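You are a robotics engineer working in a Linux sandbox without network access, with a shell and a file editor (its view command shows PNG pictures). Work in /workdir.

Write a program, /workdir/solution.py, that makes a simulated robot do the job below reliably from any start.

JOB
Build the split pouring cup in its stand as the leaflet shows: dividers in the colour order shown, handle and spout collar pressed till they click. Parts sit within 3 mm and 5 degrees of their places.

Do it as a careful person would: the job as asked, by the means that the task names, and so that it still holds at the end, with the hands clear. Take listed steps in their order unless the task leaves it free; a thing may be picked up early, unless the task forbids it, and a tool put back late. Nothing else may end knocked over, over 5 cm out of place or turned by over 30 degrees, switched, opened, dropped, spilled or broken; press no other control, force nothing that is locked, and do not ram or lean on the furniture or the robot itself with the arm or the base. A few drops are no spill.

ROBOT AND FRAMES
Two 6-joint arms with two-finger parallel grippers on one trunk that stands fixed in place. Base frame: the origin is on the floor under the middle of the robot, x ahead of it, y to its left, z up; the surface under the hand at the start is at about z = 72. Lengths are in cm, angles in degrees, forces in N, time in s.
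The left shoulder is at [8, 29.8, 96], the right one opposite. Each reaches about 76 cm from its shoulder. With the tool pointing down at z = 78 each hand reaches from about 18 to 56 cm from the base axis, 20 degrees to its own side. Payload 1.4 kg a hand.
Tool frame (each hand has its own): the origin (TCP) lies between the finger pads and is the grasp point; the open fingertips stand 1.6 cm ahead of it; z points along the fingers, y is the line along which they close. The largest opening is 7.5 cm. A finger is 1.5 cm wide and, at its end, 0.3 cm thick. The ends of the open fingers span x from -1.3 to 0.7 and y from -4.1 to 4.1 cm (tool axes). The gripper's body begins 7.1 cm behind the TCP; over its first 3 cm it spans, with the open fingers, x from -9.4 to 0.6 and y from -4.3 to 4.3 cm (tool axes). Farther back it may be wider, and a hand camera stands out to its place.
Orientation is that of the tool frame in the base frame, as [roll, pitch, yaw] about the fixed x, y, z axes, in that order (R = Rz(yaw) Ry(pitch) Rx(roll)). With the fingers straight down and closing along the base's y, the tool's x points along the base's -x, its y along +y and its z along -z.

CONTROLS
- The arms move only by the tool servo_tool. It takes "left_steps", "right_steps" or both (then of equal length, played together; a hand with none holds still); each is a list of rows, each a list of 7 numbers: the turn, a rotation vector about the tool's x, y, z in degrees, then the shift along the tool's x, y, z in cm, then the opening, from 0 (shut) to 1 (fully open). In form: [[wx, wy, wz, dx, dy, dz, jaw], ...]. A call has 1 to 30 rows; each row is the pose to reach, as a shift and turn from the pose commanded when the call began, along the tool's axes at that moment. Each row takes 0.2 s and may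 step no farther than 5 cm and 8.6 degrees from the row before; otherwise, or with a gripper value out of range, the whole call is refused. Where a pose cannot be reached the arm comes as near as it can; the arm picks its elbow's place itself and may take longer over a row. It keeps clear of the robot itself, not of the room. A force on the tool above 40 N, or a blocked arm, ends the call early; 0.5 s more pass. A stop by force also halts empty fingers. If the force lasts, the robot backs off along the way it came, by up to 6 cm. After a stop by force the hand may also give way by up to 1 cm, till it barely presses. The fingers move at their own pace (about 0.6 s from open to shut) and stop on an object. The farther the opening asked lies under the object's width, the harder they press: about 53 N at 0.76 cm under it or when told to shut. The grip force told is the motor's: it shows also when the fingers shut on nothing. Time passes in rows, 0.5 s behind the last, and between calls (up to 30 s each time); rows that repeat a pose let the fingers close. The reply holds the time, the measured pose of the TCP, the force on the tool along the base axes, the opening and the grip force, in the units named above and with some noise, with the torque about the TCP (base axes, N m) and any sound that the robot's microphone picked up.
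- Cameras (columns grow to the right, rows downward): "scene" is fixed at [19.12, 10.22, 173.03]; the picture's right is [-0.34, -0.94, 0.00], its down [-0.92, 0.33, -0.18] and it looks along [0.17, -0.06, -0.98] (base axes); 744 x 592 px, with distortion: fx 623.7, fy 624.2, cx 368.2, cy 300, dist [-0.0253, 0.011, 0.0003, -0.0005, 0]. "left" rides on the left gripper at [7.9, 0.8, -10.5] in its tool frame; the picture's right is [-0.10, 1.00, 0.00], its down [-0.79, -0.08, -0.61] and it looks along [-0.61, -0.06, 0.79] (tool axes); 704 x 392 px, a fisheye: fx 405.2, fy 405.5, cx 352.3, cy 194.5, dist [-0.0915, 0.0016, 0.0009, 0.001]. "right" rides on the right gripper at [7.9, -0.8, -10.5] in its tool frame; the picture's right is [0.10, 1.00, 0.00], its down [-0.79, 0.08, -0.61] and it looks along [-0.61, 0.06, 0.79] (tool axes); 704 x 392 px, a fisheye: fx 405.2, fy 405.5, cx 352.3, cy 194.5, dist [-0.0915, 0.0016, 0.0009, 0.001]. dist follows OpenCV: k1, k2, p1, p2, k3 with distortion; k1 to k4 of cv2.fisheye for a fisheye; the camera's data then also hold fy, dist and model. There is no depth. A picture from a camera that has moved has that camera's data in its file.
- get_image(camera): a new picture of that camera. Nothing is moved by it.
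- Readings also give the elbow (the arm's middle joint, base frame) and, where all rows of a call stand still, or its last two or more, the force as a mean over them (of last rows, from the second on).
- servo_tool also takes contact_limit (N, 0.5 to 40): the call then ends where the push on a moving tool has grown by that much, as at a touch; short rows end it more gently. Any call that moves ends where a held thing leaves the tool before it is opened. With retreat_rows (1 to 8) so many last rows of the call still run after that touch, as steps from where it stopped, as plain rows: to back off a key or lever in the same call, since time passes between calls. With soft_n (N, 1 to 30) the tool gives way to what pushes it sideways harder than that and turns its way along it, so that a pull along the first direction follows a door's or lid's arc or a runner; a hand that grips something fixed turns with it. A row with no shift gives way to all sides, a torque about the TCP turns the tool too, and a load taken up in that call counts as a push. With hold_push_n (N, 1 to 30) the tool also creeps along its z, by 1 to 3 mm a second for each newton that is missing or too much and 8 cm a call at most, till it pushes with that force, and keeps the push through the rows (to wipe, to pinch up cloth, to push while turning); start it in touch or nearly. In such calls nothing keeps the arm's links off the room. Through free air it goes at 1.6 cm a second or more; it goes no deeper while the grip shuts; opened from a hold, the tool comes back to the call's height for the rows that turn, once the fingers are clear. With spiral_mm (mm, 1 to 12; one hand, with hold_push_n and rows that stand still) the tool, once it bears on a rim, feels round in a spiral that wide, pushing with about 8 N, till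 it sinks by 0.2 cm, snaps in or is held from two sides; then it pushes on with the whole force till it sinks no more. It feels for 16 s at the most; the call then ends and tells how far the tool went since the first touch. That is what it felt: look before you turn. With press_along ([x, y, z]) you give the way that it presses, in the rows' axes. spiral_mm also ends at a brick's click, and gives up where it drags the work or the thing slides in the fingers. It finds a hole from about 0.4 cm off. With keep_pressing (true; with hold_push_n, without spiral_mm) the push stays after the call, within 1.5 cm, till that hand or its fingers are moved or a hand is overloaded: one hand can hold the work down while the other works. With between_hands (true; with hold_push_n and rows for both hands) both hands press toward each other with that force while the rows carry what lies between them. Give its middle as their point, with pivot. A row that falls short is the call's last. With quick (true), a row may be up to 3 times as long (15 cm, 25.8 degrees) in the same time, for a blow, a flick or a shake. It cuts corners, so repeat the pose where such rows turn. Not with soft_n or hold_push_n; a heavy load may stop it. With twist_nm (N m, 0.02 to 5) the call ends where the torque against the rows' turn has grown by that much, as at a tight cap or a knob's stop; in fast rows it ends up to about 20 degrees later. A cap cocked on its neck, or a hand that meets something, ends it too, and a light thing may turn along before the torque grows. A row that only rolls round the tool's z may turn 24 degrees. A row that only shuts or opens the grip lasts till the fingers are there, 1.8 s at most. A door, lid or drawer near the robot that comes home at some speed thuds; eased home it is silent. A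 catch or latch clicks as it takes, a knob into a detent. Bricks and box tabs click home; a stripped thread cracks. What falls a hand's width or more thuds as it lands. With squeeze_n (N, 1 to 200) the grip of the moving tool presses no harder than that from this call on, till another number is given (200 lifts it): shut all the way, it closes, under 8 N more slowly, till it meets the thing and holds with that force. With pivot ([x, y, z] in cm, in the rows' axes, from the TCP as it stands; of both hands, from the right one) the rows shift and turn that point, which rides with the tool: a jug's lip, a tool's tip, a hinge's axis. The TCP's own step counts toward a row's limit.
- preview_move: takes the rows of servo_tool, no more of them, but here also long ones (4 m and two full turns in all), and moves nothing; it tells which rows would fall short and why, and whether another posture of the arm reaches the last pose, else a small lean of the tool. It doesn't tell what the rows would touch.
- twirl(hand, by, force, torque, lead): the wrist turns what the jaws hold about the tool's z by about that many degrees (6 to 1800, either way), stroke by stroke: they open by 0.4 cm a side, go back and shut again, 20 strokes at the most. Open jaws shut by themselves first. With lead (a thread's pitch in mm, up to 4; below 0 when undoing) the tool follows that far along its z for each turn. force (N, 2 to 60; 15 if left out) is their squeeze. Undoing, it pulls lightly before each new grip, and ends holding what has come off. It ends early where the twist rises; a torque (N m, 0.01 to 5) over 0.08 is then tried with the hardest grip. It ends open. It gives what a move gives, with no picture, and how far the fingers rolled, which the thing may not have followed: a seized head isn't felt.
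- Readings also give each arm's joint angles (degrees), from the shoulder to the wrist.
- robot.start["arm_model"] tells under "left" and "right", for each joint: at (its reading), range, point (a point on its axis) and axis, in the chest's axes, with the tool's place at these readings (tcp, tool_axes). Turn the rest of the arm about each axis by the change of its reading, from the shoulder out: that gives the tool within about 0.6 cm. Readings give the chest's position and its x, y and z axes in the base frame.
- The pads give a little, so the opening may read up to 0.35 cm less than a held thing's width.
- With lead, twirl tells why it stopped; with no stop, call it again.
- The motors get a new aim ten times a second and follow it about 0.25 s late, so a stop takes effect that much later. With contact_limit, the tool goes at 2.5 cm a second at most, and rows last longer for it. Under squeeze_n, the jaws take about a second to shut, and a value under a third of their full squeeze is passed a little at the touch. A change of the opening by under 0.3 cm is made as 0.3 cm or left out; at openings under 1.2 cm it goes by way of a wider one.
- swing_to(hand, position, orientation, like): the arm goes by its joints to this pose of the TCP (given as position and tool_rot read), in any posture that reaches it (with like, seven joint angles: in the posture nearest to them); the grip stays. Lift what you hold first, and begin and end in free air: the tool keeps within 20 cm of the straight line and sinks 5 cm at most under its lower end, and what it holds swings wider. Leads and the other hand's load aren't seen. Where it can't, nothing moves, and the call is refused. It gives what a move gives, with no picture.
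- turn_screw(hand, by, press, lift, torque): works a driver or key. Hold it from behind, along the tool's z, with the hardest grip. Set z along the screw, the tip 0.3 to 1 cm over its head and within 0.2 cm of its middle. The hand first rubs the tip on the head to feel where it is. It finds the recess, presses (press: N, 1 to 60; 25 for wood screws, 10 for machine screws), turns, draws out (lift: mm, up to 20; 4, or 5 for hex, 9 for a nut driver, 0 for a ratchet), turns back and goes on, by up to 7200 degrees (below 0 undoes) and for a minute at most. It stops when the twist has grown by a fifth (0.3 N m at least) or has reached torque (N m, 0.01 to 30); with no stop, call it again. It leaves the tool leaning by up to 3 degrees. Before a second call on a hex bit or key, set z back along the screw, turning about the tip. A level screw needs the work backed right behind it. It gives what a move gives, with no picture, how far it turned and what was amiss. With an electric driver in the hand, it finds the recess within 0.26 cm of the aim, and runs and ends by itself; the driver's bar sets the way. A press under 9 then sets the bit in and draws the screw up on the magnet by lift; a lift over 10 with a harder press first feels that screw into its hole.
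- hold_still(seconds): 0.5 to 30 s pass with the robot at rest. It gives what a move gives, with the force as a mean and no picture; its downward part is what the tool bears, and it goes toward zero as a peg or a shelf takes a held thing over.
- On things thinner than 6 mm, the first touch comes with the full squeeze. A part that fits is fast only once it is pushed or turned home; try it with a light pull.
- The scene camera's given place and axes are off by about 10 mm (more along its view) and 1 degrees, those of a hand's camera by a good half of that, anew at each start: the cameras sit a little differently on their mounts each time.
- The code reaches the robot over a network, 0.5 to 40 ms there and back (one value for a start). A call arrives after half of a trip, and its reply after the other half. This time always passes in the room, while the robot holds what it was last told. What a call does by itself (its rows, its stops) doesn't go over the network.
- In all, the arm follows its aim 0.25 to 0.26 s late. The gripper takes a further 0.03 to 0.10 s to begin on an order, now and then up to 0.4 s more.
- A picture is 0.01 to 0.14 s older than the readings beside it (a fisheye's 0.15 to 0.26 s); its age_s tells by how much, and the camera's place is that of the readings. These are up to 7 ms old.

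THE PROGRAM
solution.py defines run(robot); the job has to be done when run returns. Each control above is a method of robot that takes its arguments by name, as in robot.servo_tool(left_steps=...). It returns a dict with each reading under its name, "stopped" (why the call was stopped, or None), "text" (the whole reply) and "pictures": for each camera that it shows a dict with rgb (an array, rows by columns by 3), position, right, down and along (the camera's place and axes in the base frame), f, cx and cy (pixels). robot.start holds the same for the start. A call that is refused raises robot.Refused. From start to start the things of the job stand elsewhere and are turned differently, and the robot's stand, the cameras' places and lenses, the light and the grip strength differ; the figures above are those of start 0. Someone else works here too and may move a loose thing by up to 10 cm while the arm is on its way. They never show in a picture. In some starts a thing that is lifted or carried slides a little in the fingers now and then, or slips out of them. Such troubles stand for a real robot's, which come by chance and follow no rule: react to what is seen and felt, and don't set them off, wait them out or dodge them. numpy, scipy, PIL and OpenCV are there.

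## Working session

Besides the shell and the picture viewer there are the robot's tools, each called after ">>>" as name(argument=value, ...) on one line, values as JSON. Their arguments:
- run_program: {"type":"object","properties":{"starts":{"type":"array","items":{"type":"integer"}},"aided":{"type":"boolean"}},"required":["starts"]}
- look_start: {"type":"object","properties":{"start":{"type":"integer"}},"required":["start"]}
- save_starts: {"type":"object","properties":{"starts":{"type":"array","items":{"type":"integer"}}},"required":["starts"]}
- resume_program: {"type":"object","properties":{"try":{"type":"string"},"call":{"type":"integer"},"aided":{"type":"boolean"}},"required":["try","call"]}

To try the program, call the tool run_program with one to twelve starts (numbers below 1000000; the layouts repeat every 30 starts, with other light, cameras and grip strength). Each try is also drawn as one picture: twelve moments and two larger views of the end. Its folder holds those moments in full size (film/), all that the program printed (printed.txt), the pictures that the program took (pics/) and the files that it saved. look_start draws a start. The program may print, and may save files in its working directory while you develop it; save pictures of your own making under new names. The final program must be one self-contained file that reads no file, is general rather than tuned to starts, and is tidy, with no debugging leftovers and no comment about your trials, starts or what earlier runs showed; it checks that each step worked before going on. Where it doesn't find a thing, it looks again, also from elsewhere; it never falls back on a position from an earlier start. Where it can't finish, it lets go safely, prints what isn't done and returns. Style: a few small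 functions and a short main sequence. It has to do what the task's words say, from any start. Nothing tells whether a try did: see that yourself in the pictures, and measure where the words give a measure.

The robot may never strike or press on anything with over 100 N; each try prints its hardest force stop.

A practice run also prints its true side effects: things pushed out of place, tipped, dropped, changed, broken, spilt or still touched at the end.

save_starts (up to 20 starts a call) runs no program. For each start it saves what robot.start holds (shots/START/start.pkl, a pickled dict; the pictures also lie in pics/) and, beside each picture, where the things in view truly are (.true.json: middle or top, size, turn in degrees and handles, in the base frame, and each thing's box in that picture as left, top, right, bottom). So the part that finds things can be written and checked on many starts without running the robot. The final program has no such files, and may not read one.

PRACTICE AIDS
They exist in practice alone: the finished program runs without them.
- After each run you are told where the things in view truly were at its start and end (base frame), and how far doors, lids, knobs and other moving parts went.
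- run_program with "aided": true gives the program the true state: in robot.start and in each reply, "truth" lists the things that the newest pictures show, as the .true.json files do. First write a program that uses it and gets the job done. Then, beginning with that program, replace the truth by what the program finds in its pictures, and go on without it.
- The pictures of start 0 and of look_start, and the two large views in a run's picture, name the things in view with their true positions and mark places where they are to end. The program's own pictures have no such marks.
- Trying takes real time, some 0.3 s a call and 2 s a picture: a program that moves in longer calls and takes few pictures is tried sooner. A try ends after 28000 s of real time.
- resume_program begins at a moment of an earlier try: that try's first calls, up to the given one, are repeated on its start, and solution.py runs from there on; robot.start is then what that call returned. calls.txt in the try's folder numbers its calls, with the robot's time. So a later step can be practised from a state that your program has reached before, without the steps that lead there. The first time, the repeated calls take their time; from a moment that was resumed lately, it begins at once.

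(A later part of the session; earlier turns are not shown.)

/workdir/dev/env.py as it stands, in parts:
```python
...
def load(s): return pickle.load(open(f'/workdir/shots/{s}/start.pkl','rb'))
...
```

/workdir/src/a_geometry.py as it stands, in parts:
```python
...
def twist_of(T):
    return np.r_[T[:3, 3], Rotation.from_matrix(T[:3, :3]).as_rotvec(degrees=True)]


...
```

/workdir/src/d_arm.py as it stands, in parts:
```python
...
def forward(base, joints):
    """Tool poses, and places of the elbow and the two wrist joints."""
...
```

```bash
cd /workdir; cat src/c_vision.py src/d_arm.py
```

```text
# ---------------------------------------------------------------- vision

class Picture:
    """A fisheye picture of a hand camera."""

    def __init__(self, data):
        self.rgb = np.float32(data['rgb'])
        self.size = np.array(self.rgb.shape[1::-1])
        self.focal = np.array([data['f'], data['fy']], np.float32)
        self.centre = np.array([data['cx'], data['cy']], np.float32)
        self.lens = np.float32(data['dist'])
        axes = Rotation.from_matrix(np.c_[data['right'], data['down'], data['along']])
        self.pose = pose(data['position'], axes.as_matrix())
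        self.light = cv2.GaussianBlur((self.rgb / 128) ** 2.2, (0, 0), 0.5)
        logs = np.log(cv2.GaussianBlur(self.rgb, (0, 0), 0.9) + 8)
        chroma = logs[..., ::2] - logs[..., 1:2]
        grey = norm(chroma, axis=2) < np.percentile(norm(chroma, axis=2), 60)
        self.chroma = chroma - np.median(chroma[grey], axis=0)
        self.blockers, self.maps = [], {}

    def project(self, points):
        r = np.hypot(points[..., 0], points[..., 1]) + 1e-9
        angle = np.arctan2(r, points[..., 2])
        bent = angle * (1 + angle ** 2 * np.polyval(self.lens[::-1], angle ** 2))
        return points[..., :2] * (bent / r)[..., None] * self.focal + self.centre

    def likeness(self, tint):
        """How well each pixel matches a colour, from 0 to 1."""
        if tint is None:
            return np.ones(self.rgb.shape[:2], np.float32)
        if tint not in self.maps:
            off = self.chroma - np.float32(tint)
            along = off @ np.float32(unit(np.array(tint)))
            across = ((off ** 2).sum(2) - along ** 2) / (0.08 + 0.2 * norm(tint)) ** 2
            along /= 0.6 * norm(tint) + 0.03
            self.maps[tint] = np.exp(-0.5 * (across ** 2 + along ** 4)).astype(np.float32)
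        return self.maps[tint]

    def edge_maps(self, tint):
        """For twelve directions, at half size: how near an edge of a thing of that colour is."""
        if ('edges', tint) not in self.maps:
            soft = cv2.GaussianBlur(self.rgb, (0, 0), 1.2)
            gx, gy = cv2.Sobel(soft, -1, 1, 0) / 8, cv2.Sobel(soft, -1, 0, 1) / 8
            xx, xy, yy = (cv2.GaussianBlur(p.mean(2), (0, 0), 1) for p in (gx * gx, gx * gy, gy * gy))
            strength = 1 - np.exp(-(np.hypot(xx - yy, 2 * xy) ** 0.5 - 0.5).clip(0) / 2)
            strength *= cv2.dilate(self.likeness(tint), np.ones((5, 5)))
            strength, angle = strength[::2, ::2], 0.5 * np.arctan2(2 * xy, xx - yy)[::2, ::2]
            maps = np.array([
                cv2.GaussianBlur(cv2.dilate(strength * np.cos(angle - a) ** 16, np.ones((3, 3))), (0, 0), 1.3)
                for a in np.float32(np.arange(12) * np.pi / 12)])
            self.maps['edges', tint] = np.pad(maps - maps.mean(0), ((0, 0), (1, 1), (1, 1)))
        return self.maps['edges', tint]

    def visible(self, shape, T, blockers=()):
        """Indices of the shape's edge points in plain view; T maps it into the camera's frame."""
        points = apply(T, shape.points)
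        pixels = self.project(points)
        seen = np.flatnonzero((points[:, 2] > 1) & ((pixels > 3) & (pixels < self.size - 4)).all(1))
        for other, place in [*self.blockers, *blockers]:
            back = inv(place)
            seen = seen[~other.hides(apply(back, points[seen]), back[:3, 3], 0.08)]
        return seen[~shape.hides(shape.points[seen], inv(T)[:3, 3])]

    def outline(self, shape, T, seen):
        """Pixels and normals of these edge points."""
        pixels = self.project(apply(T, shape.points[seen]))
        along = unit(self.project(apply(T, shape.points[seen] + 0.01 * shape.ways[seen])) - pixels)
        return pixels, along[:, ::-1] * [-1, 1]

    def edges(self, pixels, normals, reach, likeness):
        """Offsets and strengths of the clearest edges met along each normal."""
        steps = np.arange(-reach - 2, reach + 2.1, 0.5)
        sideways = np.arange(-4, 5, 2)[:, None] * normals[:, None, None, ::-1] * [1, -1]
        grid = pixels[:, None, None] + steps[:, None, None] * normals[:, None, None] + sideways
        grid = np.float32(grid).reshape(len(pixels), -1, 2)
        light, match = (
            cv2.remap(image, grid, None, cv2.INTER_CUBIC, borderMode=cv2.BORDER_REPLICATE)
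            .reshape(len(pixels), len(steps), 5, -1).mean(2) for image in (self.light, likeness))
        slope = norm(light[:, 2:] - light[:, :-2], axis=2)
        a, b, c = slope[:, 2:-4], slope[:, 3:-3], slope[:, 4:-2]
        contrast = 34 * b / (light[:, 4:-4].max(2).clip(0) + 0.01) ** 0.55
        strength = (1 - np.exp(-(contrast - 0.7).clip(0) / 2.5)) * (b >= a) * (b > c)
        strength *= np.maximum(match[:, :-8, 0], match[:, 8:, 0]).clip(0, 1)
        offsets = steps[4:-4] + 0.25 * (a - c) / np.minimum(a - 2 * b + c, -1e-6)
        best = np.argsort(-strength, axis=1)[:, :2 + int(reach) // 2]
        return np.take_along_axis(offsets, best, 1), np.take_along_axis(strength, best, 1)


def linearise(picture, shape, T, blockers, reach):
    """Edge offsets round the shape's outline, and how a twist of the shape changes them."""
    seen = picture.visible(shape, T, blockers)
    if len(seen) < 4:
        return np.zeros((1, 6)), np.zeros((1, 2 + int(reach) // 2)), np.zeros((1, 2 + int(reach) // 2))
    pixels, normals = picture.outline(shape, T, seen)
    shifted = [picture.project(apply(T @ moved(d), shape.points[seen])) for d in 0.01 * np.eye(6)]
    slopes = np.stack([((s - pixels) * normals).sum(1) / 0.01 for s in shifted], 1)
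    return (slopes, *picture.edges(pixels, normals, reach, picture.likeness(shape.tint)))


def align(slopes, offsets, strengths, starts, mean, cov, widths):
    """Lets each starting twist settle on the edges; gives the best one, its information and score."""
    prior, x = inv(cov), starts
    outer = (slopes[:, :, None] * slopes[:, None, :]).reshape(len(slopes), -1)
    for width in widths:
        pull = strengths * np.exp(-0.5 * ((offsets - (x @ slopes.T)[..., None]) / width) ** 2)
        share = pull / (pull.sum(2, keepdims=True) + 0.3) / (2 * width) ** 2
        info = (share.sum(2) @ outer).reshape(-1, 6, 6)
        x = np.linalg.solve(info + prior, ((share * offsets).sum(2) @ slopes + prior @ mean)[..., None])[..., 0]
    support = pull.max(2).sum(1)
    best = np.argmax(support - (((x - mean) @ prior) * (x - mean)).sum(1))
    return x[best], info[best] + prior, support[best]


class Sighting:
    """A fitted pose, its covariance, and how many edge points, and which share of them, bear it out."""

    def __init__(self, T, cov, support=0.0, score=0.0):
        self.T, self.cov, self.support, self.score = T, cov, support, score


def fit(shape, views, guess, cov, start=None):
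    """Fits a shape to pictures. A view is (picture, map from the guess's frame to the camera, blockers)."""
    T, random = guess if start is None else start, np.random.default_rng(0)
    for reach, tries, widths in ((9, 40, (2.5, 2, 2, 1.5, 1.5, 1.2, 1, 1)), (4, 12, (1.5, 1.2, 1, 1, 0.8, 0.8)),
                                 (2, 1, (0.8, 0.7, 0.7, 0.7))):
        parts = [linearise(picture, shape, frame @ T, blockers, reach) for picture, frame, blockers in views]
        slopes, offsets, strengths = (np.vstack(p) for p in zip(*parts))
        near = inv(inv(cov) + slopes.T @ slopes / len(slopes) * 20 / reach ** 2)
        starts = random.multivariate_normal(np.zeros(6), near, tries) * (np.arange(tries) > 0)[:, None]
        x, info, support = align(slopes, offsets, strengths, starts, twist_of(inv(T) @ guess), cov, widths)
        T = T @ moved(x)
    return Sighting(T, inv(info), support, support / max(len(slopes), 20))


def rank(shape, view, T, moves):
    """A rough score for each of many small moves of the shape from the pose T."""
    picture, frame, blockers = view
    seen = picture.visible(shape, frame @ T, blockers)
    if len(seen) < 10:
        return np.zeros(len(moves))
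    some = seen[::1 + len(seen) // 120]
    normals = picture.outline(shape, frame @ T, some)[1]
    channel = np.round(np.arctan2(normals[:, 1], normals[:, 0]) * 12 / np.pi).astype(int) % 12
    places = np.float32(frame @ T @ moves)
    points = np.float32(shape.points[some]) @ places[:, :3, :3].transpose(0, 2, 1) + places[:, None, :3, 3]
    maps = picture.edge_maps(shape.tint)
    cells = (picture.project(points) / 2 + 1.5).astype(int).clip(0, np.array(maps.shape[:0:-1]) - 1)
    return maps[channel, cells[..., 1], cells[..., 0]].mean(1) * len(seen) ** 0.5


def scatter(cov, count, seed=0):
    twists = np.random.default_rng(seed).multivariate_normal(np.zeros(6), cov, count)
    moves = np.tile(np.eye(4), (count, 1, 1))
    moves[1:, :3, :3] = Rotation.from_rotvec(twists[1:, 3:], degrees=True).as_matrix()
    moves[1:, :3, 3] = twists[1:, :3]
    return moves


def locate(shape, views, guess, cov, tries=4):
    """Like fit, for a guess that may be off by many pixels."""
    moves, found = scatter(cov * 1.5, 5000), []
    for k in np.argsort(-sum(rank(shape, view, guess, moves) for view in views))[:tries]:
        T = guess @ moves[k]
        for seed, shrink in enumerate((0.2, 0.05)):
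            closer = scatter(cov * shrink, 600, seed)
            T = T @ closer[np.argmax(sum(rank(shape, view, T, closer) for view in views))]
        found.append(fit(shape, views, guess, cov, start=T))
    return max(found, key=lambda sighting: sighting.support)


def search(shape, view, near, radius):
    """Looks for a shape standing on the table, turned any way, within a radius of a place."""
    picture, frame, _ = view
    cells = np.arange(-(radius // 8), radius // 8 + 1) * 8
    grid = np.array([pose((x, y, 0)) for x in np.arange(-6, 6.1, 1) for y in np.arange(-6, 6.1, 1)
                     if np.hypot(x, y) < 5.7])
    rough = []
    for x, y in itertools.product(near[0] + cells, near[1] + cells):
        middle = apply(frame, (x, y, TABLE + 2))
        if norm(middle) < 62 and (abs(picture.project(middle) / picture.size - 0.5) < 0.55).all():
            for yaw in np.arange(0, 360, 8):
                T = pose((x, y, TABLE), (0, 0, yaw))
                scores = rank(shape, view, T, grid)
                rough.append((scores.max(), T @ grid[scores.argmax()]))
    distinct = []
    for _, T in sorted(rough, key=lambda r: -r[0])[:80]:
        if all(norm(twist_of(inv(T) @ other) / [3, 3, 3, 20, 20, 20]) > 1 for other in distinct):
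            distinct.append(T)
    found = [locate(shape, [view], T, spread((0.8, 0.8, 1), (2.5, 2.5, 4)), 1) for T in distinct[:8]]
    return sorted(found, key=lambda sighting: -sighting.support * sighting.score)
# ---------------------------------------------------------------- arms
# Joints: heading, shoulder, elbow, wrist pitch, wrist yaw, roll (degrees).

UPPER_ARM, FOREARM, ELBOW_BEND, WRIST_LINK = 26.4, 25.22, 13.76, 7.39
WRIST = np.array([-4.4, 0, -16.62])
DOWN = np.diag([-1.0, 1, -1])
LOWEST, HIGHEST = np.array([-110, -40, 30, -70, -65, -115]), np.array([110, 105, 150, 76, 65, 115])
FRICTION = np.array([0.25, 0.9, 0.5, 0.45, 0.35, 0.4])


def forward(base, joints):
    """Tool poses, and places of the elbow and the two wrist joints."""
    q = np.radians(np.atleast_2d(joints))
    out = np.c_[np.cos(q[:, 0]), np.sin(q[:, 0]), 0 * q[:, 0]]
    pitch = np.cumsum(q[:, 1:4], 1) - np.radians([0, ELBOW_BEND, 0])
    links = np.sin(pitch)[..., None] * out[:, None] + np.cos(pitch)[..., None] * [0, 0, 1]
    places = base + 2 * out[:, None] + np.cumsum(links * [[UPPER_ARM], [FOREARM], [WRIST_LINK]], 1)
    R = (Rotation.from_euler('ZYX', np.c_[q[:, 0], pitch[:, 2] - np.pi, q[:, 4]])
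         * Rotation.from_rotvec(q[:, 5:] * [0, 0, 1])).as_matrix() @ DOWN
    T = np.tile(np.eye(4), (len(q), 1, 1))
    T[:, :3, :3], T[:, :3, 3] = R, places[:, 2] - R @ WRIST
    return T.reshape(*np.shape(joints)[:-1], 4, 4), places


def inverse(base, T):
    """Joint angles for tool poses. Out of reach, the elbow angle falls below its limit."""
    wrist = T[..., :3, 3] + T[..., :3, :3] @ WRIST - base
    heading = np.arctan2(wrist[..., 1], wrist[..., 0])
    c, s, M = np.cos(heading)[..., None], np.sin(heading)[..., None], T[..., :3, :3] @ DOWN
    out, side = c * M[..., 0, :] + s * M[..., 1, :], c * M[..., 1, :] - s * M[..., 0, :]
    pitch = np.arctan2(out[..., 2], M[..., 2, 2]) + np.pi
    r = np.hypot(wrist[..., 0], wrist[..., 1]) - 2 - WRIST_LINK * np.sin(pitch)
    z = wrist[..., 2] - WRIST_LINK * np.cos(pitch)
    cosine = (r ** 2 + z ** 2 - UPPER_ARM ** 2 - FOREARM ** 2) / (2 * UPPER_ARM * FOREARM)
    bend = np.arccos(cosine.clip(-1, 1)) - (cosine - 1).clip(0)
    shoulder = np.arctan2(r, z) - np.arctan2(FOREARM * np.sin(bend), UPPER_ARM + FOREARM * np.cos(bend))
    elbow = bend + np.radians(ELBOW_BEND)
    return np.degrees(np.stack([heading, shoulder, elbow, pitch - shoulder - elbow, -np.arcsin(side[..., 2].clip(-1, 1)),
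                                np.arctan2(side[..., 0], side[..., 1])], -1))


def slack(joints):
    """Degrees left to the nearest joint limit."""
    return np.minimum(joints - LOWEST, HIGHEST - joints).min(-1)


def between(a, b, count):
    """Poses along the straight way from a to b, without a."""
    spin = twist_of(b @ inv(a))[3:]
    return np.array([pose(a[:3, 3] + k * (b - a)[:3, 3], turn(k * spin) @ a[:3, :3])
                     for k in np.arange(1, count + 1) / count])
```

```bash
cd /workdir; cat dev/env.py dev/old.py dev/t_search.py dev/sheet.py dev/tab.py; python3 dev/tab.py
```

```text
import sys,glob,pickle,json,time,os
for _f in sorted(glob.glob('/workdir/src/*.py')): exec(compile(open(_f).read(),_f,'exec'))
np.set_printoptions(precision=2,suppress=True,linewidth=170)
def load(s): return pickle.load(open(f'/workdir/shots/{s}/start.pkl','rb'))
def true(s):
    t={}
    for c in ['scene','left','right']:
        for th in json.load(open(f'/workdir/shots/{s}/pics/000_{c}.true.json'))['things']: t[th['name']]=th
    return t
def truthT(th): return pose(th['centre'],[0,0,th['yaw']])
def zoom(p,bx,k,gam=1):
    x0,y0,x1,y1=bx; M=np.array([[k,0,-k*x0],[0,k,-k*y0]],float)
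    im=cv2.warpAffine(np.uint8(p.rgb[...,::-1]),M,(int((x1-x0)*k),int((y1-y0)*k)),flags=cv2.INTER_CUBIC)
    return np.ascontiguousarray((255*(im/255.)**gam).astype(np.uint8))
def overlay(p,items,size=(630,480),bx=None,gam=.7,dots=True,text=None,grid=False,m=12):
    if bx is None:
        uv=np.vstack([p.project(apply(T,sh.points)) for sh,T in items]); bx=np.r_[np.clip(uv.min(0)-m,0,p.size-30),np.clip(uv.max(0)+m,30,p.size)]
    bx=np.array(bx,float); k=min(size[0]/(bx[2]-bx[0]),size[1]/(bx[3]-bx[1])); im=zoom(p,bx,k,gam)
    for j,(sh,T) in enumerate(items):
        i=p.visible(sh,T,items[:j]+items[j+1:])
        if len(i)<1 or not dots: continue
        uv,n=p.outline(sh,T,i); off,w=p.edges(uv,n,2,p.likeness(sh.tint)); g=(w*np.exp(-.5*(off/.8)**2)).max(1)
        for a,nn,ww in zip(uv,n,g):
            a=(a-bx[:2])*k; tt=nn[::-1]*[1,-1]; col=(0,255,0) if ww>.25 else (0,0,255)
            cv2.line(im,tuple(np.round((a-tt*2)*16).astype(int)),tuple(np.round((a+tt*2)*16).astype(int)),col,1,cv2.LINE_AA,4)
    if grid:
        for x in range(int(bx[0]//20+1)*20,int(bx[2]),20): cv2.line(im,(int((x-bx[0])*k),0),(int((x-bx[0])*k),6),(0,255,255),1); cv2.putText(im,str(x),(int((x-bx[0])*k)-12,18),0,.4,(0,255,255),1)
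        for y in range(int(bx[1]//20+1)*20,int(bx[3]),20): cv2.line(im,(0,int((y-bx[1])*k)),(6,int((y-bx[1])*k)),(0,255,255),1); cv2.putText(im,str(y),(8,int((y-bx[1])*k)+4),0,.4,(0,255,255),1)
    if text: cv2.putText(im,text,(3,im.shape[0]-5),0,.5,(0,255,255),1)
    return im
def tile(ims,out='/workdir/v/a.png',cols=3):
    h=max(i.shape[0] for i in ims);w=max(i.shape[1] for i in ims)
    ims=[cv2.copyMakeBorder(i,0,h-i.shape[0]+2,0,w-i.shape[1]+2,0) for i in ims]
    while len(ims)%cols: ims.append(ims[0]*0)
    cv2.imwrite(out,np.vstack([np.hstack(ims[i:i+cols]) for i in range(0,len(ims),cols)]))
def bundle(make,par,free,views,tint=None,reaches=(6,5,4,3,3,2,2),sd=.25,step=.3,verbose=True,pcov=None):
    """views: list of [picture,T] or [picture,T,blockers]; fits the free dimensions and every pose"""
    par=dict(par)
    for R in reaches:
        sh=Shape(make(**par),tint,step); dP=[]
        def attach(sh):
            S=sh.solids; out=[]
            A=np.array([s[a] for s in S for a in range(len(s)) for b in range(a)]);B=np.array([s[b] for s in S for a in range(len(s)) for b in range(a)])
            L=norm(B-A,axis=1)+1e-9; D=(B-A)/L[:,None]; t=((sh.points[:,None]-A)*D).sum(2); d=norm(sh.points[:,None]-A-t[...,None]*D,axis=2)+(t<0)+(t>L)+(1-abs(sh.ways@D.T))
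            j=d.argmin(1); return j,(t[np.arange(len(j)),j]/L[j])[:,None]
        j,t=attach(sh)
        for f in free:
            S=make(**{**par,f:par[f]+.01}); A=np.array([s[a] for s in S for a in range(len(s)) for b in range(a)]);B=np.array([s[b] for s in S for a in range(len(s)) for b in range(a)])
            dP.append(A[j]+(B[j]-A[j])*t-sh.points)
        nv=len(views); rows=[];O=[];W=[]
        for k,v in enumerate(views):
            p,T=v[:2]; bl=v[2] if len(v)>2 else (); i=p.visible(sh,T,bl); uv,n=p.outline(sh,T,i); Jp,off,w=linearise(p,sh,T,bl,R)
            Jm=np.zeros((len(Jp),len(free)+6*nv)); Jm[:,len(free)+6*k:][:,:6]=Jp
            if len(i)>=4:
                for a,d in enumerate(dP): Jm[:,a]=((p.project(apply(T,sh.points[i]+d[i]))-uv)*n).sum(1)/.01
            rows.append(Jm);O.append(off);W.append(w)
        Jm=np.vstack(rows);off=np.vstack(O);w=np.vstack(W); x=np.zeros(Jm.shape[1]); P=np.diag([1/sd**2]*len(free)+[3,3,3,.5,.5,.5]*nv)
        b0=np.zeros(len(x))
        for k,(m,c) in (pcov or {}).items():
            o=len(free)+6*k; P[o:o+6,o:o+6]=inv(c); b0[o:o+6]=inv(c)@twist_of(inv(views[k][1])@m)
        for wd in np.array([.5,.45,.4,.35,.3,.3,.3,.3])*R+.1:
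            pull=w*np.exp(-.5*((off-(Jm@x)[:,None])/wd)**2); sh_=pull/(pull.sum(1,keepdims=True)+.3)/wd**2
            H=Jm.T@(Jm*sh_.sum(1)[:,None])+P; x=np.linalg.solve(H,Jm.T@(sh_*off).sum(1)+b0)
        for a,f in enumerate(free): par[f]+=x[a]
        for k,v in enumerate(views): v[1]=v[1]@moved(x[len(free)+6*k:][:6])
    s=np.sqrt(np.diag(inv(H)))
    if verbose: print(' '.join('%s=%.2f(%.2f)'%(f,par[f],s[j]) for j,f in enumerate(free)),'score',pull.max(1).mean().round(3))
    return par
exec(open('/workdir/dev/env.py').read())
def oldlog(f,h='left'):
    L=pickle.load(open(f,'rb')); P=[Picture(l['p']) for l in L]
    T0=inv(P[0].pose)@L[0]['T']; cov=carried(spread(.5,.4),inv(T0))
    g=locate(fingers(7.5),[(p,np.eye(4),[(PALM,T0)]) for p in P[:4]],T0,cov); print('mount',inv(g.T)[:3,3],g.score)
    for p,l in zip(P,L): p.blockers=[(fingers(7.5),g.T),(PALM,g.T)]; p.pose=l['T']@inv(g.T); p.tool=l['T']
    t={}
    for l in L: t.update({x['name']:x for x in l['truth']})
    return P,t
def find(sh,p,Tw,sd=1.0,ang=2.5,bl=()):
    T=inv(p.pose)@Tw; cov=carried(spread(sd,ang),inv(Tw)@p.tool)
    return locate(sh,[(p,np.eye(4),bl)],T,cov,tries=6)
NOM={'left':pose([7.95,.78,-10.48],[-28.45,-31.38,91.78]),'right':pose([7.95,-.78,-10.48],[-30.6,-27.7,81.05])}
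def startpic(s,h):
    st=load(s); p=Picture(st['pictures'][h]); T0=inv(NOM[h]); p.tool=p.pose@T0
    g=locate(fingers(7.5),[(p,np.eye(4),[(PALM,T0)])],T0,carried(spread(.5,.4),NOM[h]))
    p.blockers=[(fingers(7.5),g.T),(PALM,g.T)]; p.pose=p.tool@inv(g.T); return p
exec(open('/workdir/dev/old.py').read())
OFF={'body':('split cup body',[0,.65,-4.25]),'collar':('spout collar',[0,-1.6,-1.4]),'stand':('cup stand',[0,0,-2.1]),'holder':('divider holder',[0,0,-4.1])}
for s in map(int,sys.argv[1:]):
    t=true(s)
    for h in ('left','right'):
        p=startpic(s,h); out=[]
        for n,(k,o) in OFF.items():
            if k not in t: continue
            sh=RACK if n=='holder' else SHAPES[n]; W=truthT(t[k])@pose(o); t0=time.time()
            F=search(sh,(p,inv(p.pose),()),(58,10),32); ok=[norm(twist_of(inv(W)@f.T)/[5,5,5,15,15,15])<1 for f in F]
            g=[f for f,o in zip(F,ok) if o]; b=[f for f,o in zip(F,ok) if not o]; vis=len(p.visible(sh,inv(p.pose)@W))
            out.append('%s v%3d %s|%s %.0fs'%(n[:4],vis,'%3d %.2f'%(g[0].support,g[0].score) if g else '  -     ','%3d %.2f'%(b[0].support,b[0].score) if b else '  -     ',time.time()-t0))
        print('%2d'%s,h[0],'  '.join(out),flush=True)
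import sys,glob,numpy as np,cv2
def sheet(files,out,cols=2,scale=1,gam=1.0,crop=None):
    ims=[]
    for f in files:
        im=cv2.imread(f)
        if crop: im=im[crop[1]:crop[3],crop[0]:crop[2]]
        im=cv2.resize(im,None,fx=scale,fy=scale,interpolation=cv2.INTER_CUBIC if scale>1 else cv2.INTER_AREA)
        im=(255*(im/255.)**gam).astype(np.uint8)
        cv2.putText(im,f.split('/')[-1],(3,14),0,0.5,(0,255,255),1); ims.append(im)
    h=max(i.shape[0] for i in ims);w=max(i.shape[1] for i in ims)
    ims=[cv2.copyMakeBorder(i,0,h-i.shape[0],0,w-i.shape[1],0) for i in ims]
    while len(ims)%cols: ims.append(ims[0]*0)
    cv2.imwrite(out,np.vstack([np.hstack(ims[i:i+cols]) for i in range(0,len(ims),cols)]))
if __name__=='__main__':
    import argparse
    a=argparse.ArgumentParser();a.add_argument('f',nargs='+');a.add_argument('-c',type=int,default=2);a.add_argument('-s',type=float,default=1);a.add_argument('-g',type=float,default=1);a.add_argument('-o',default='/workdir/v/a.png');a.add_argument('-k',type=int,nargs=4)
    a=a.parse_args(); sheet(a.f,a.o,a.c,a.s,a.g,a.k)
import pickle, numpy as np, json
def load(s): return pickle.load(open(f'/workdir/shots/{s}/start.pkl','rb'))
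for s in range(30):
    t={}
    for c in ['scene','left','right']:
        for th in json.load(open(f'shots/{s}/pics/000_{c}.true.json'))['things']: t[th['name']]=th
    st=load(s)
    def f(n):
        if n not in t: return '      -        '
        th=t[n]; return '%5.1f %5.1f %4d'%(th['centre'][0],th['centre'][1],th['yaw'])
    print('%2d'%s,'| stand',f('cup stand'),'| body',f('split cup body'),'| col',f('spout collar'),'| hold',f('divider holder'),'| leaf',f('split cup leaflet'),'| cam',np.round(st['pictures']['scene']['position']), t['split cup body']['foot_top_z'][0] if 'split cup body' in t else None, [n for n in t if not any(k in n for k in ['divider','cup','collar','t-shirt'])])
 0 | stand  45.6  -4.6 -135 | body  63.4  10.3   25 | col  56.5  25.5  103 | hold  38.4  14.5 -135 | leaf  58.9 -21.1 -130 | cam [ 19.  10. 173.] 72.0 []
 1 | stand  52.7   2.5 -135 | body  65.9  11.9  -25 | col  60.7  31.1 -108 | hold  41.0  13.9 -138 | leaf       -         | cam [ 58.  77. 140.] 72.0 []
 2 | stand  56.2   6.0 -135 | body  69.0  17.6 -135 | col  58.0  27.9  -18 | hold  40.2  12.3 -134 | leaf       -         | cam [ 89. 109. 155.] 72.0 []
 3 | stand  49.1  -8.1 -135 | body  64.2   9.3 -125 | col  56.3  19.7   60 | hold  41.1   2.9 -134 | leaf  60.3 -24.6 -133 | cam [ 57.  70. 141.] 72.0 []
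 4 | stand  56.2  -1.1 -135 | body  70.9  18.4   63 | col  56.6  24.1   84 | hold  45.9   4.3 -143 | leaf       -         | cam [ 71.  73. 138.] 72.0 []
 5 | stand  49.1 -15.2 -135 | body  62.8   1.1 -153 | col  61.1  17.8 -114 | hold  41.3   1.7 -141 | leaf  66.0 -26.8 -142 | cam [-19.  12. 135.] 72.0 []
 6 | stand  59.8   2.5 -135 | body  74.5  16.2 -129 | col  62.8  23.4   71 | hold  48.5   6.5 -133 | leaf  74.6 -10.5 -136 | cam [ 83.  97. 155.] 72.0 []
 7 | stand  52.7  -4.6 -135 | body  69.6   8.0 -131 | col  56.6  20.5  -71 | hold  36.2   4.6 -144 | leaf  73.8 -14.4 -135 | cam [ 80.  64. 139.] 72.0 []
 8 | stand  49.1  -8.1 -135 | body  63.0   8.5  -44 | col  55.2  21.2 -140 | hold  39.9   3.4 -159 | leaf       -         | cam [ 27.  29. 203.] 72.0 []
 9 | stand  56.2  -8.1 -135 | body  72.9   5.4 -130 | col  66.1  18.9  103 | hold  45.9   5.1 -124 | leaf       -         | cam [ 68.  71. 136.] 72.0 []
10 | stand  65.5   9.0  -90 | body  63.8  32.1   30 | col  48.0  39.3   92 | hold  47.1   1.0  -90 | leaf       -         | cam [ 33. -33. 155.] 72.0 []
11 | stand  63.3  -8.1 -135 | body  74.2   0.7  -61 | col  75.9  19.7   82 | hold  43.3  -2.4 -126 | leaf       -         | cam [ 81.  61. 146.] 72.0 []
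12 | stand       -         | body  68.2  41.1   40 | col  48.6  34.6 -103 | hold  47.3  11.0  -84 | leaf       -         | cam [ 29. -42. 134.] 72.0 []
13 | stand  52.7  -4.6 -135 | body  69.9   9.5 -136 | col  57.3  17.2  -89 | hold  41.8   1.4 -139 | leaf       -         | cam [ 69.  59. 146.] 72.0 []
14 | stand  52.7  -4.6 -135 | body  67.3  11.8 -136 | col  59.4  22.2 -156 | hold  38.9   2.3 -147 | leaf  71.0 -11.8 -135 | cam [ 86.  65. 127.] 72.0 []
15 | stand  49.1  -1.0 -135 | body  66.9  16.9   52 | col  57.8  27.7 -119 | hold  39.6   9.8 -126 | leaf       -         | cam [ 90.  94. 159.] 72.0 []
16 | stand  52.7   2.5 -135 | body  69.8  14.9   21 | col  63.5  31.6   75 | hold  40.5  10.7 -142 | leaf       -         | cam [ 83.  68. 139.] 72.0 []
17 | stand  59.7   2.5 -135 | body  77.9  18.5 -138 | col  63.7  23.9  -47 | hold  41.9  10.7 -141 | leaf       -         | cam [ 58.  64. 159.] 72.0 []
18 | stand  52.7  -4.6 -135 | body  61.6  10.3  -23 | col  56.8  26.3 -128 | hold  38.6   2.1 -151 | leaf  63.6 -18.8 -134 | cam [ 70.  81. 123.] 72.0 []
19 | stand  52.7   2.5 -135 | body  63.5  13.4   48 | col  62.8  37.4   64 | hold  40.8   7.4 -129 | leaf  66.9 -11.4 -131 | cam [ 77.  75. 139.] 72.0 []
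20 | stand  56.2  -1.1 -135 | body  70.6  16.6   31 | col  60.3  27.0  154 | hold  46.4   8.3 -138 | leaf       -         | cam [ 65.  64. 152.] 72.0 []
21 | stand  52.7 -11.7 -135 | body  64.5   1.3  122 | col  60.6  23.6  108 | hold  42.8   2.9 -135 | leaf       -         | cam [ 78.  65. 140.] 72.0 []
22 | stand  56.2  -8.1 -135 | body  68.9   5.5   20 | col  57.5  15.1  121 | hold  41.3   2.2 -124 | leaf       -         | cam [-18.  -7. 133.] 72.0 []
23 | stand  56.2   6.0 -135 | body  79.6  25.3  -40 | col  60.2  29.6  122 | hold  37.3  12.9 -126 | leaf       -         | cam [ 77. 106. 168.] 72.0 []
24 | stand  56.2  -1.0 -135 | body  75.0  18.0  -27 | col  54.6  25.8   94 | hold  39.2   6.8 -139 | leaf       -         | cam [ 72.  91. 174.] 72.0 []
25 | stand  49.1  -1.0 -135 | body  62.3  11.1  -75 | col  55.1  26.3  -56 | hold  37.6   7.5 -116 | leaf       -         | cam [ 68.  66. 145.] 72.0 []
26 | stand  49.1  -1.0 -135 | body  62.0  10.5  -80 | col  55.0  25.3   33 | hold  33.2   8.5 -144 | leaf  59.3 -18.1 -134 | cam [ 55.  86. 131.] 72.0 []
27 | stand  52.7  -4.6 -135 | body  69.6   8.2  110 | col  55.8  19.2   85 | hold  38.3   4.5 -143 | leaf       -         | cam [ 43.  77. 134.] 72.0 []
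28 | stand  56.2  -8.1 -135 | body  68.5   2.3   40 | col  64.5  16.6    5 | hold  46.1  -1.2 -128 | leaf  70.3 -20.1 -135 | cam [ 68.  67. 135.] 72.0 []
29 | stand  52.7  -4.6 -135 | body  69.7  12.8   86 | col  57.1  20.9 -128 | hold  43.0   2.5 -131 | leaf       -         | cam [ 72.  98. 154.] 72.0 []
```

```bash
cd /workdir; ls start0/pics runs/009_start1 runs/006_start26 | head -80; cat solution.py | head -60; python3 dev/sheet.py start0/pics/000_scene.png start0/pics/000_left.png start0/pics/000_right.png -c 2
```

```text
runs/006_start26:
calls.txt
film
film.png
fric.pkl
log_left.pkl
pics
printed.txt
solution.py

runs/009_start1:
calls.txt
film
film.png
log.pkl
pics
printed.txt
solution.py

start0/pics:
000_left.json
000_left.png
000_right.json
000_right.png
000_scene.json
000_scene.png
exec(open('/workdir/dev/env.py').read())
def run(robot):
    base=np.array([6,30,96.]); S=dict(r=robot.start)
    def rd(): return pose(S['r']['left_position'],Rotation.from_euler('xyz',S['r']['left_tool_rot'],degrees=True).as_matrix())
    S['c']=inverse(base,rd()); log=[]
    def send(qs,**kw):
        c=forward(base,S['c'])[0]; q0=inverse(base,rd())
        S['r']=robot.servo_tool(left_steps=[[*map(float,np.roll(twist_of(inv(c)@T),3)),1.0] for T in forward(base,np.array(qs))[0]],**kw); S['c']=np.array(qs[-1])
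        log.append((np.array(qs),q0,inverse(base,rd()),S['r']['left_contact_force']))
        if S['r']['stopped']: print(S['r']['stopped']); S['c']=inverse(base,rd())
    def go(q,n,hold=0): send([S['c']+(q-S['c'])*k/n for k in range(1,n+1)]+[q]*hold)
    rng=np.random.default_rng(1)
    for T0 in (pose([56,15,96],turn([0,0,-35])@turn([0,-42,0])@DOWN),pose([42,20,92],turn([0,0,-35])@turn([0,-30,0])@DOWN)):
        go(inverse(base,T0),20); way=np.zeros(6)
        for k in range(8):
            T=pose(rng.normal(size=3)*(.2 if k%2 else 1.))@T0@pose(rotation=rng.normal(size=3)*.5); qd=inverse(base,T); out=[]
            for it in range(7):
                q=inverse(base,rd()); e=qd-q; sg=np.sign(e)*(abs(e)>.06); flip=(sg!=0)&(sg!=way)
                go(S['c']+e*abs(sg)+flip*(sg-way)*FRICTION*.7,2 if it==0 else 1); way=np.where(sg!=0,sg,way)
                x=twist_of(inv(T)@rd()); out.append('%.2f/%.1f'%(norm(x[:3]),norm(x[3:])))
            print(*out,S['c']-inverse(base,rd()))
        for j in range(6):
            for d in [.1]*12+[-.1]*24:
                if T0[0,3]<50 and j in (1,2,3) or T0[0,3]>50 and j in (0,1,2,4): go(S['c']+np.eye(6)[j]*d*(2 if j in (1,2) else 1),1)
    pickle.dump(log,open('log.pkl','wb'))
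```

View /workdir/v/a.png

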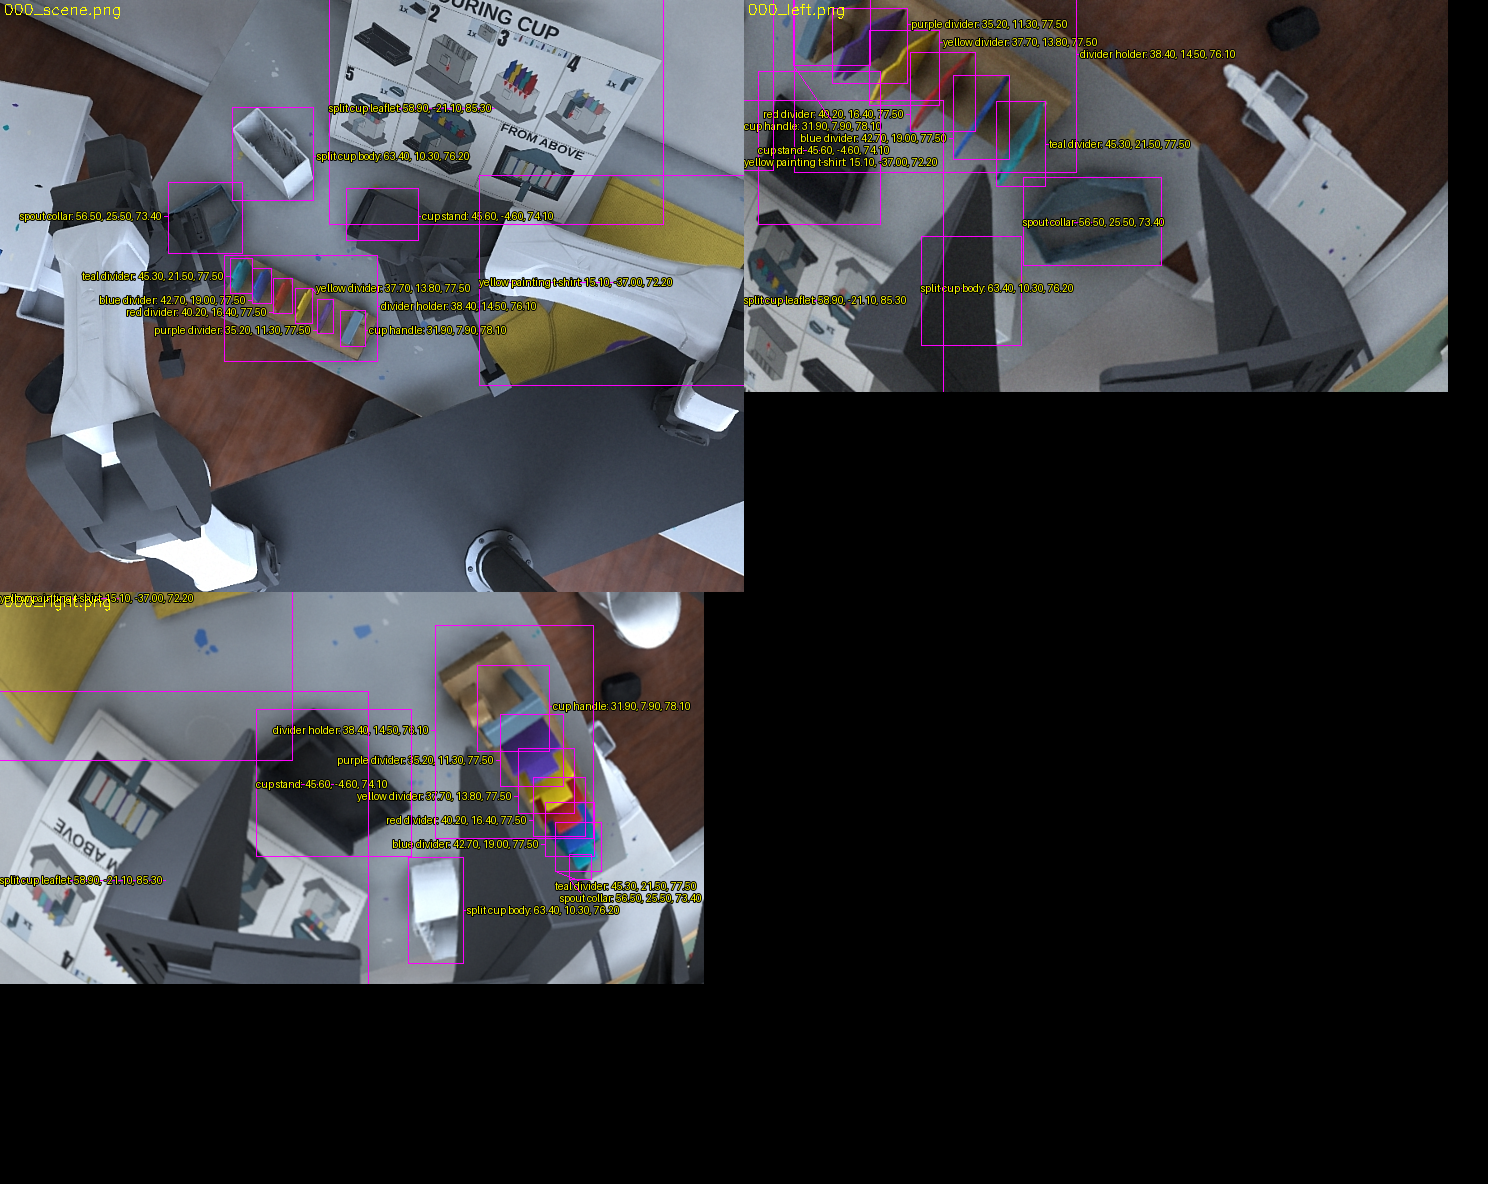

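```bash
cd /workdir; cat > dev/m_k.py <<'E'
exec(open('/workdir/dev/env.py').read())
L=pickle.load(open('runs/009_start1/log.pkl','rb')); base=np.array([6,30,96.])
def jac(q):
    T=forward(base,q+np.vstack([np.zeros(6),.01*np.eye(6)]))[0]
    return np.array([np.r_[(t-T[0])[:3,3]/100,np.radians(twist_of(t@inv(T[0]))[3:])] for t in T[1:]]).T/np.radians(.01)
for sl in (slice(1,200),slice(205,None)):
    A=[];b=[]
    for qs,q0,q1,F in L[sl]:
        M=inv(jac(q1).T)[:3]*np.radians(qs[-1]-q1); A.append(np.c_[M,np.eye(3)]); b+=list(F)
    A=np.vstack(A);b=np.array(b); x=np.linalg.lstsq(A,b,rcond=None)[0]; print(len(b)//3,x,'res',np.std(A@x-b),'of',np.std(b))
q=L[50][2]; print(q)
K=np.array([80,80,80,10,10,10.]); J=jac(q); print((J/K)@J.T*100)
E
python3 dev/m_k.py; sed -n 1,12p runs/009_start1/calls.txt | cut -c1-300; cat start0/pics/000_left.json; python3 - <<'E'
import pickle
s=pickle.load(open('/workdir/shots/0/start.pkl','rb')); print(s.keys()); print(s['text'][:1500])
E
```

```text
199 [-40.77 -40.3  -12.9    3.89   2.63  -1.2   -0.74   0.29  -0.22] res 1.2912611139535177 of 1.728689912111302
161 [ -8.23 -26.34 -22.25  -1.4    9.7   -3.43   0.4    0.06  -0.03] res 0.9066435300768604 of 1.1627410297417284
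[-13.76  28.78  80.08  30.61 -14.1  -15.69]
[[ 0.54  0.08  0.34  0.01 -2.44  0.38]
 [ 0.08  0.59 -0.12  1.48  0.13  1.36]
 [ 0.34 -0.12  0.64 -0.71 -2.21 -0.14]
 [ 0.01  1.48 -0.71  9.23 -0.59  0.71]
 [-2.44  0.13 -2.21 -0.59 13.61  1.67]
 [ 0.38  1.36 -0.14  0.71  1.67 10.91]]
1 4.5 s servo_tool
2 5.5 s servo_tool
3 6.2 s servo_tool
4 6.9 s servo_tool
5 7.6 s servo_tool
6 8.3 s servo_tool
7 9.0 s servo_tool
8 9.8 s servo_tool
9 10.7 s servo_tool
10 11.4 s servo_tool
11 12.1 s servo_tool
12 12.8 s servo_tool
{"position": [31.05, 27.9, 104.61], "right": [0.1073, 0.9942, 0.0054], "down": [0.7832, -0.0879, 0.6156], "along": [0.6126, -0.0619, -0.7881], "f": 405.2, "cx": 352.3, "cy": 194.5, "fy": 405.5, "dist": [-0.0915, 0.0016, 0.0009, 0.001], "model": "fisheye", "age_s": 0.246}dict_keys(['stopped', 'text', 't', 'left_position', 'left_tool_rot', 'left_contact_force', 'left_ft_torque', 'left_width', 'left_grip_force', 'left_joint angles', 'left_elbow', 'right_position', 'right_tool_rot', 'right_contact_force', 'right_ft_torque', 'right_width', 'right_grip_force', 'right_joint angles', 'right_elbow', 'chest position', 'chest axes', 'pictures', 'arm_model'])
t: 0.0
left_position: [39.06, 27.11, 94.16]
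left_tool_rot: [179.7, 0.4, 179.5]
left_contact_force: [-0.3, -0.1, -1.0]
left_ft_torque: [0.04, 0.0, 0.02]
left_width: 7.49
left_grip_force: 0.2
left_joint angles: [4.6, 22.9, 0.0, 85.6, 71.1, 90.3, 4.1]
left_elbow: [18.21, 29.0, 120.29]
right_position: [27.17, -3.38, 94.11]
right_tool_rot: [180.0, 0.5, -179.7]
right_contact_force: [-0.2, 0.1, 0.4]
right_ft_torque: [0.0, 0.0, 0.03]
right_width: 7.49
right_grip_force: 0.1
right_joint angles: [46.3, 21.5, 0.0, 87.7, 70.5, 90.4, 46.0]
right_elbow: [14.09, -21.59, 120.59]
chest position: [-0.01, -0.01, 95.98]
chest axes: [[1.0, 0.0004, 0.0], [-0.0004, 1.0, 0.0], [0.0, 0.0, 1.0]]
```

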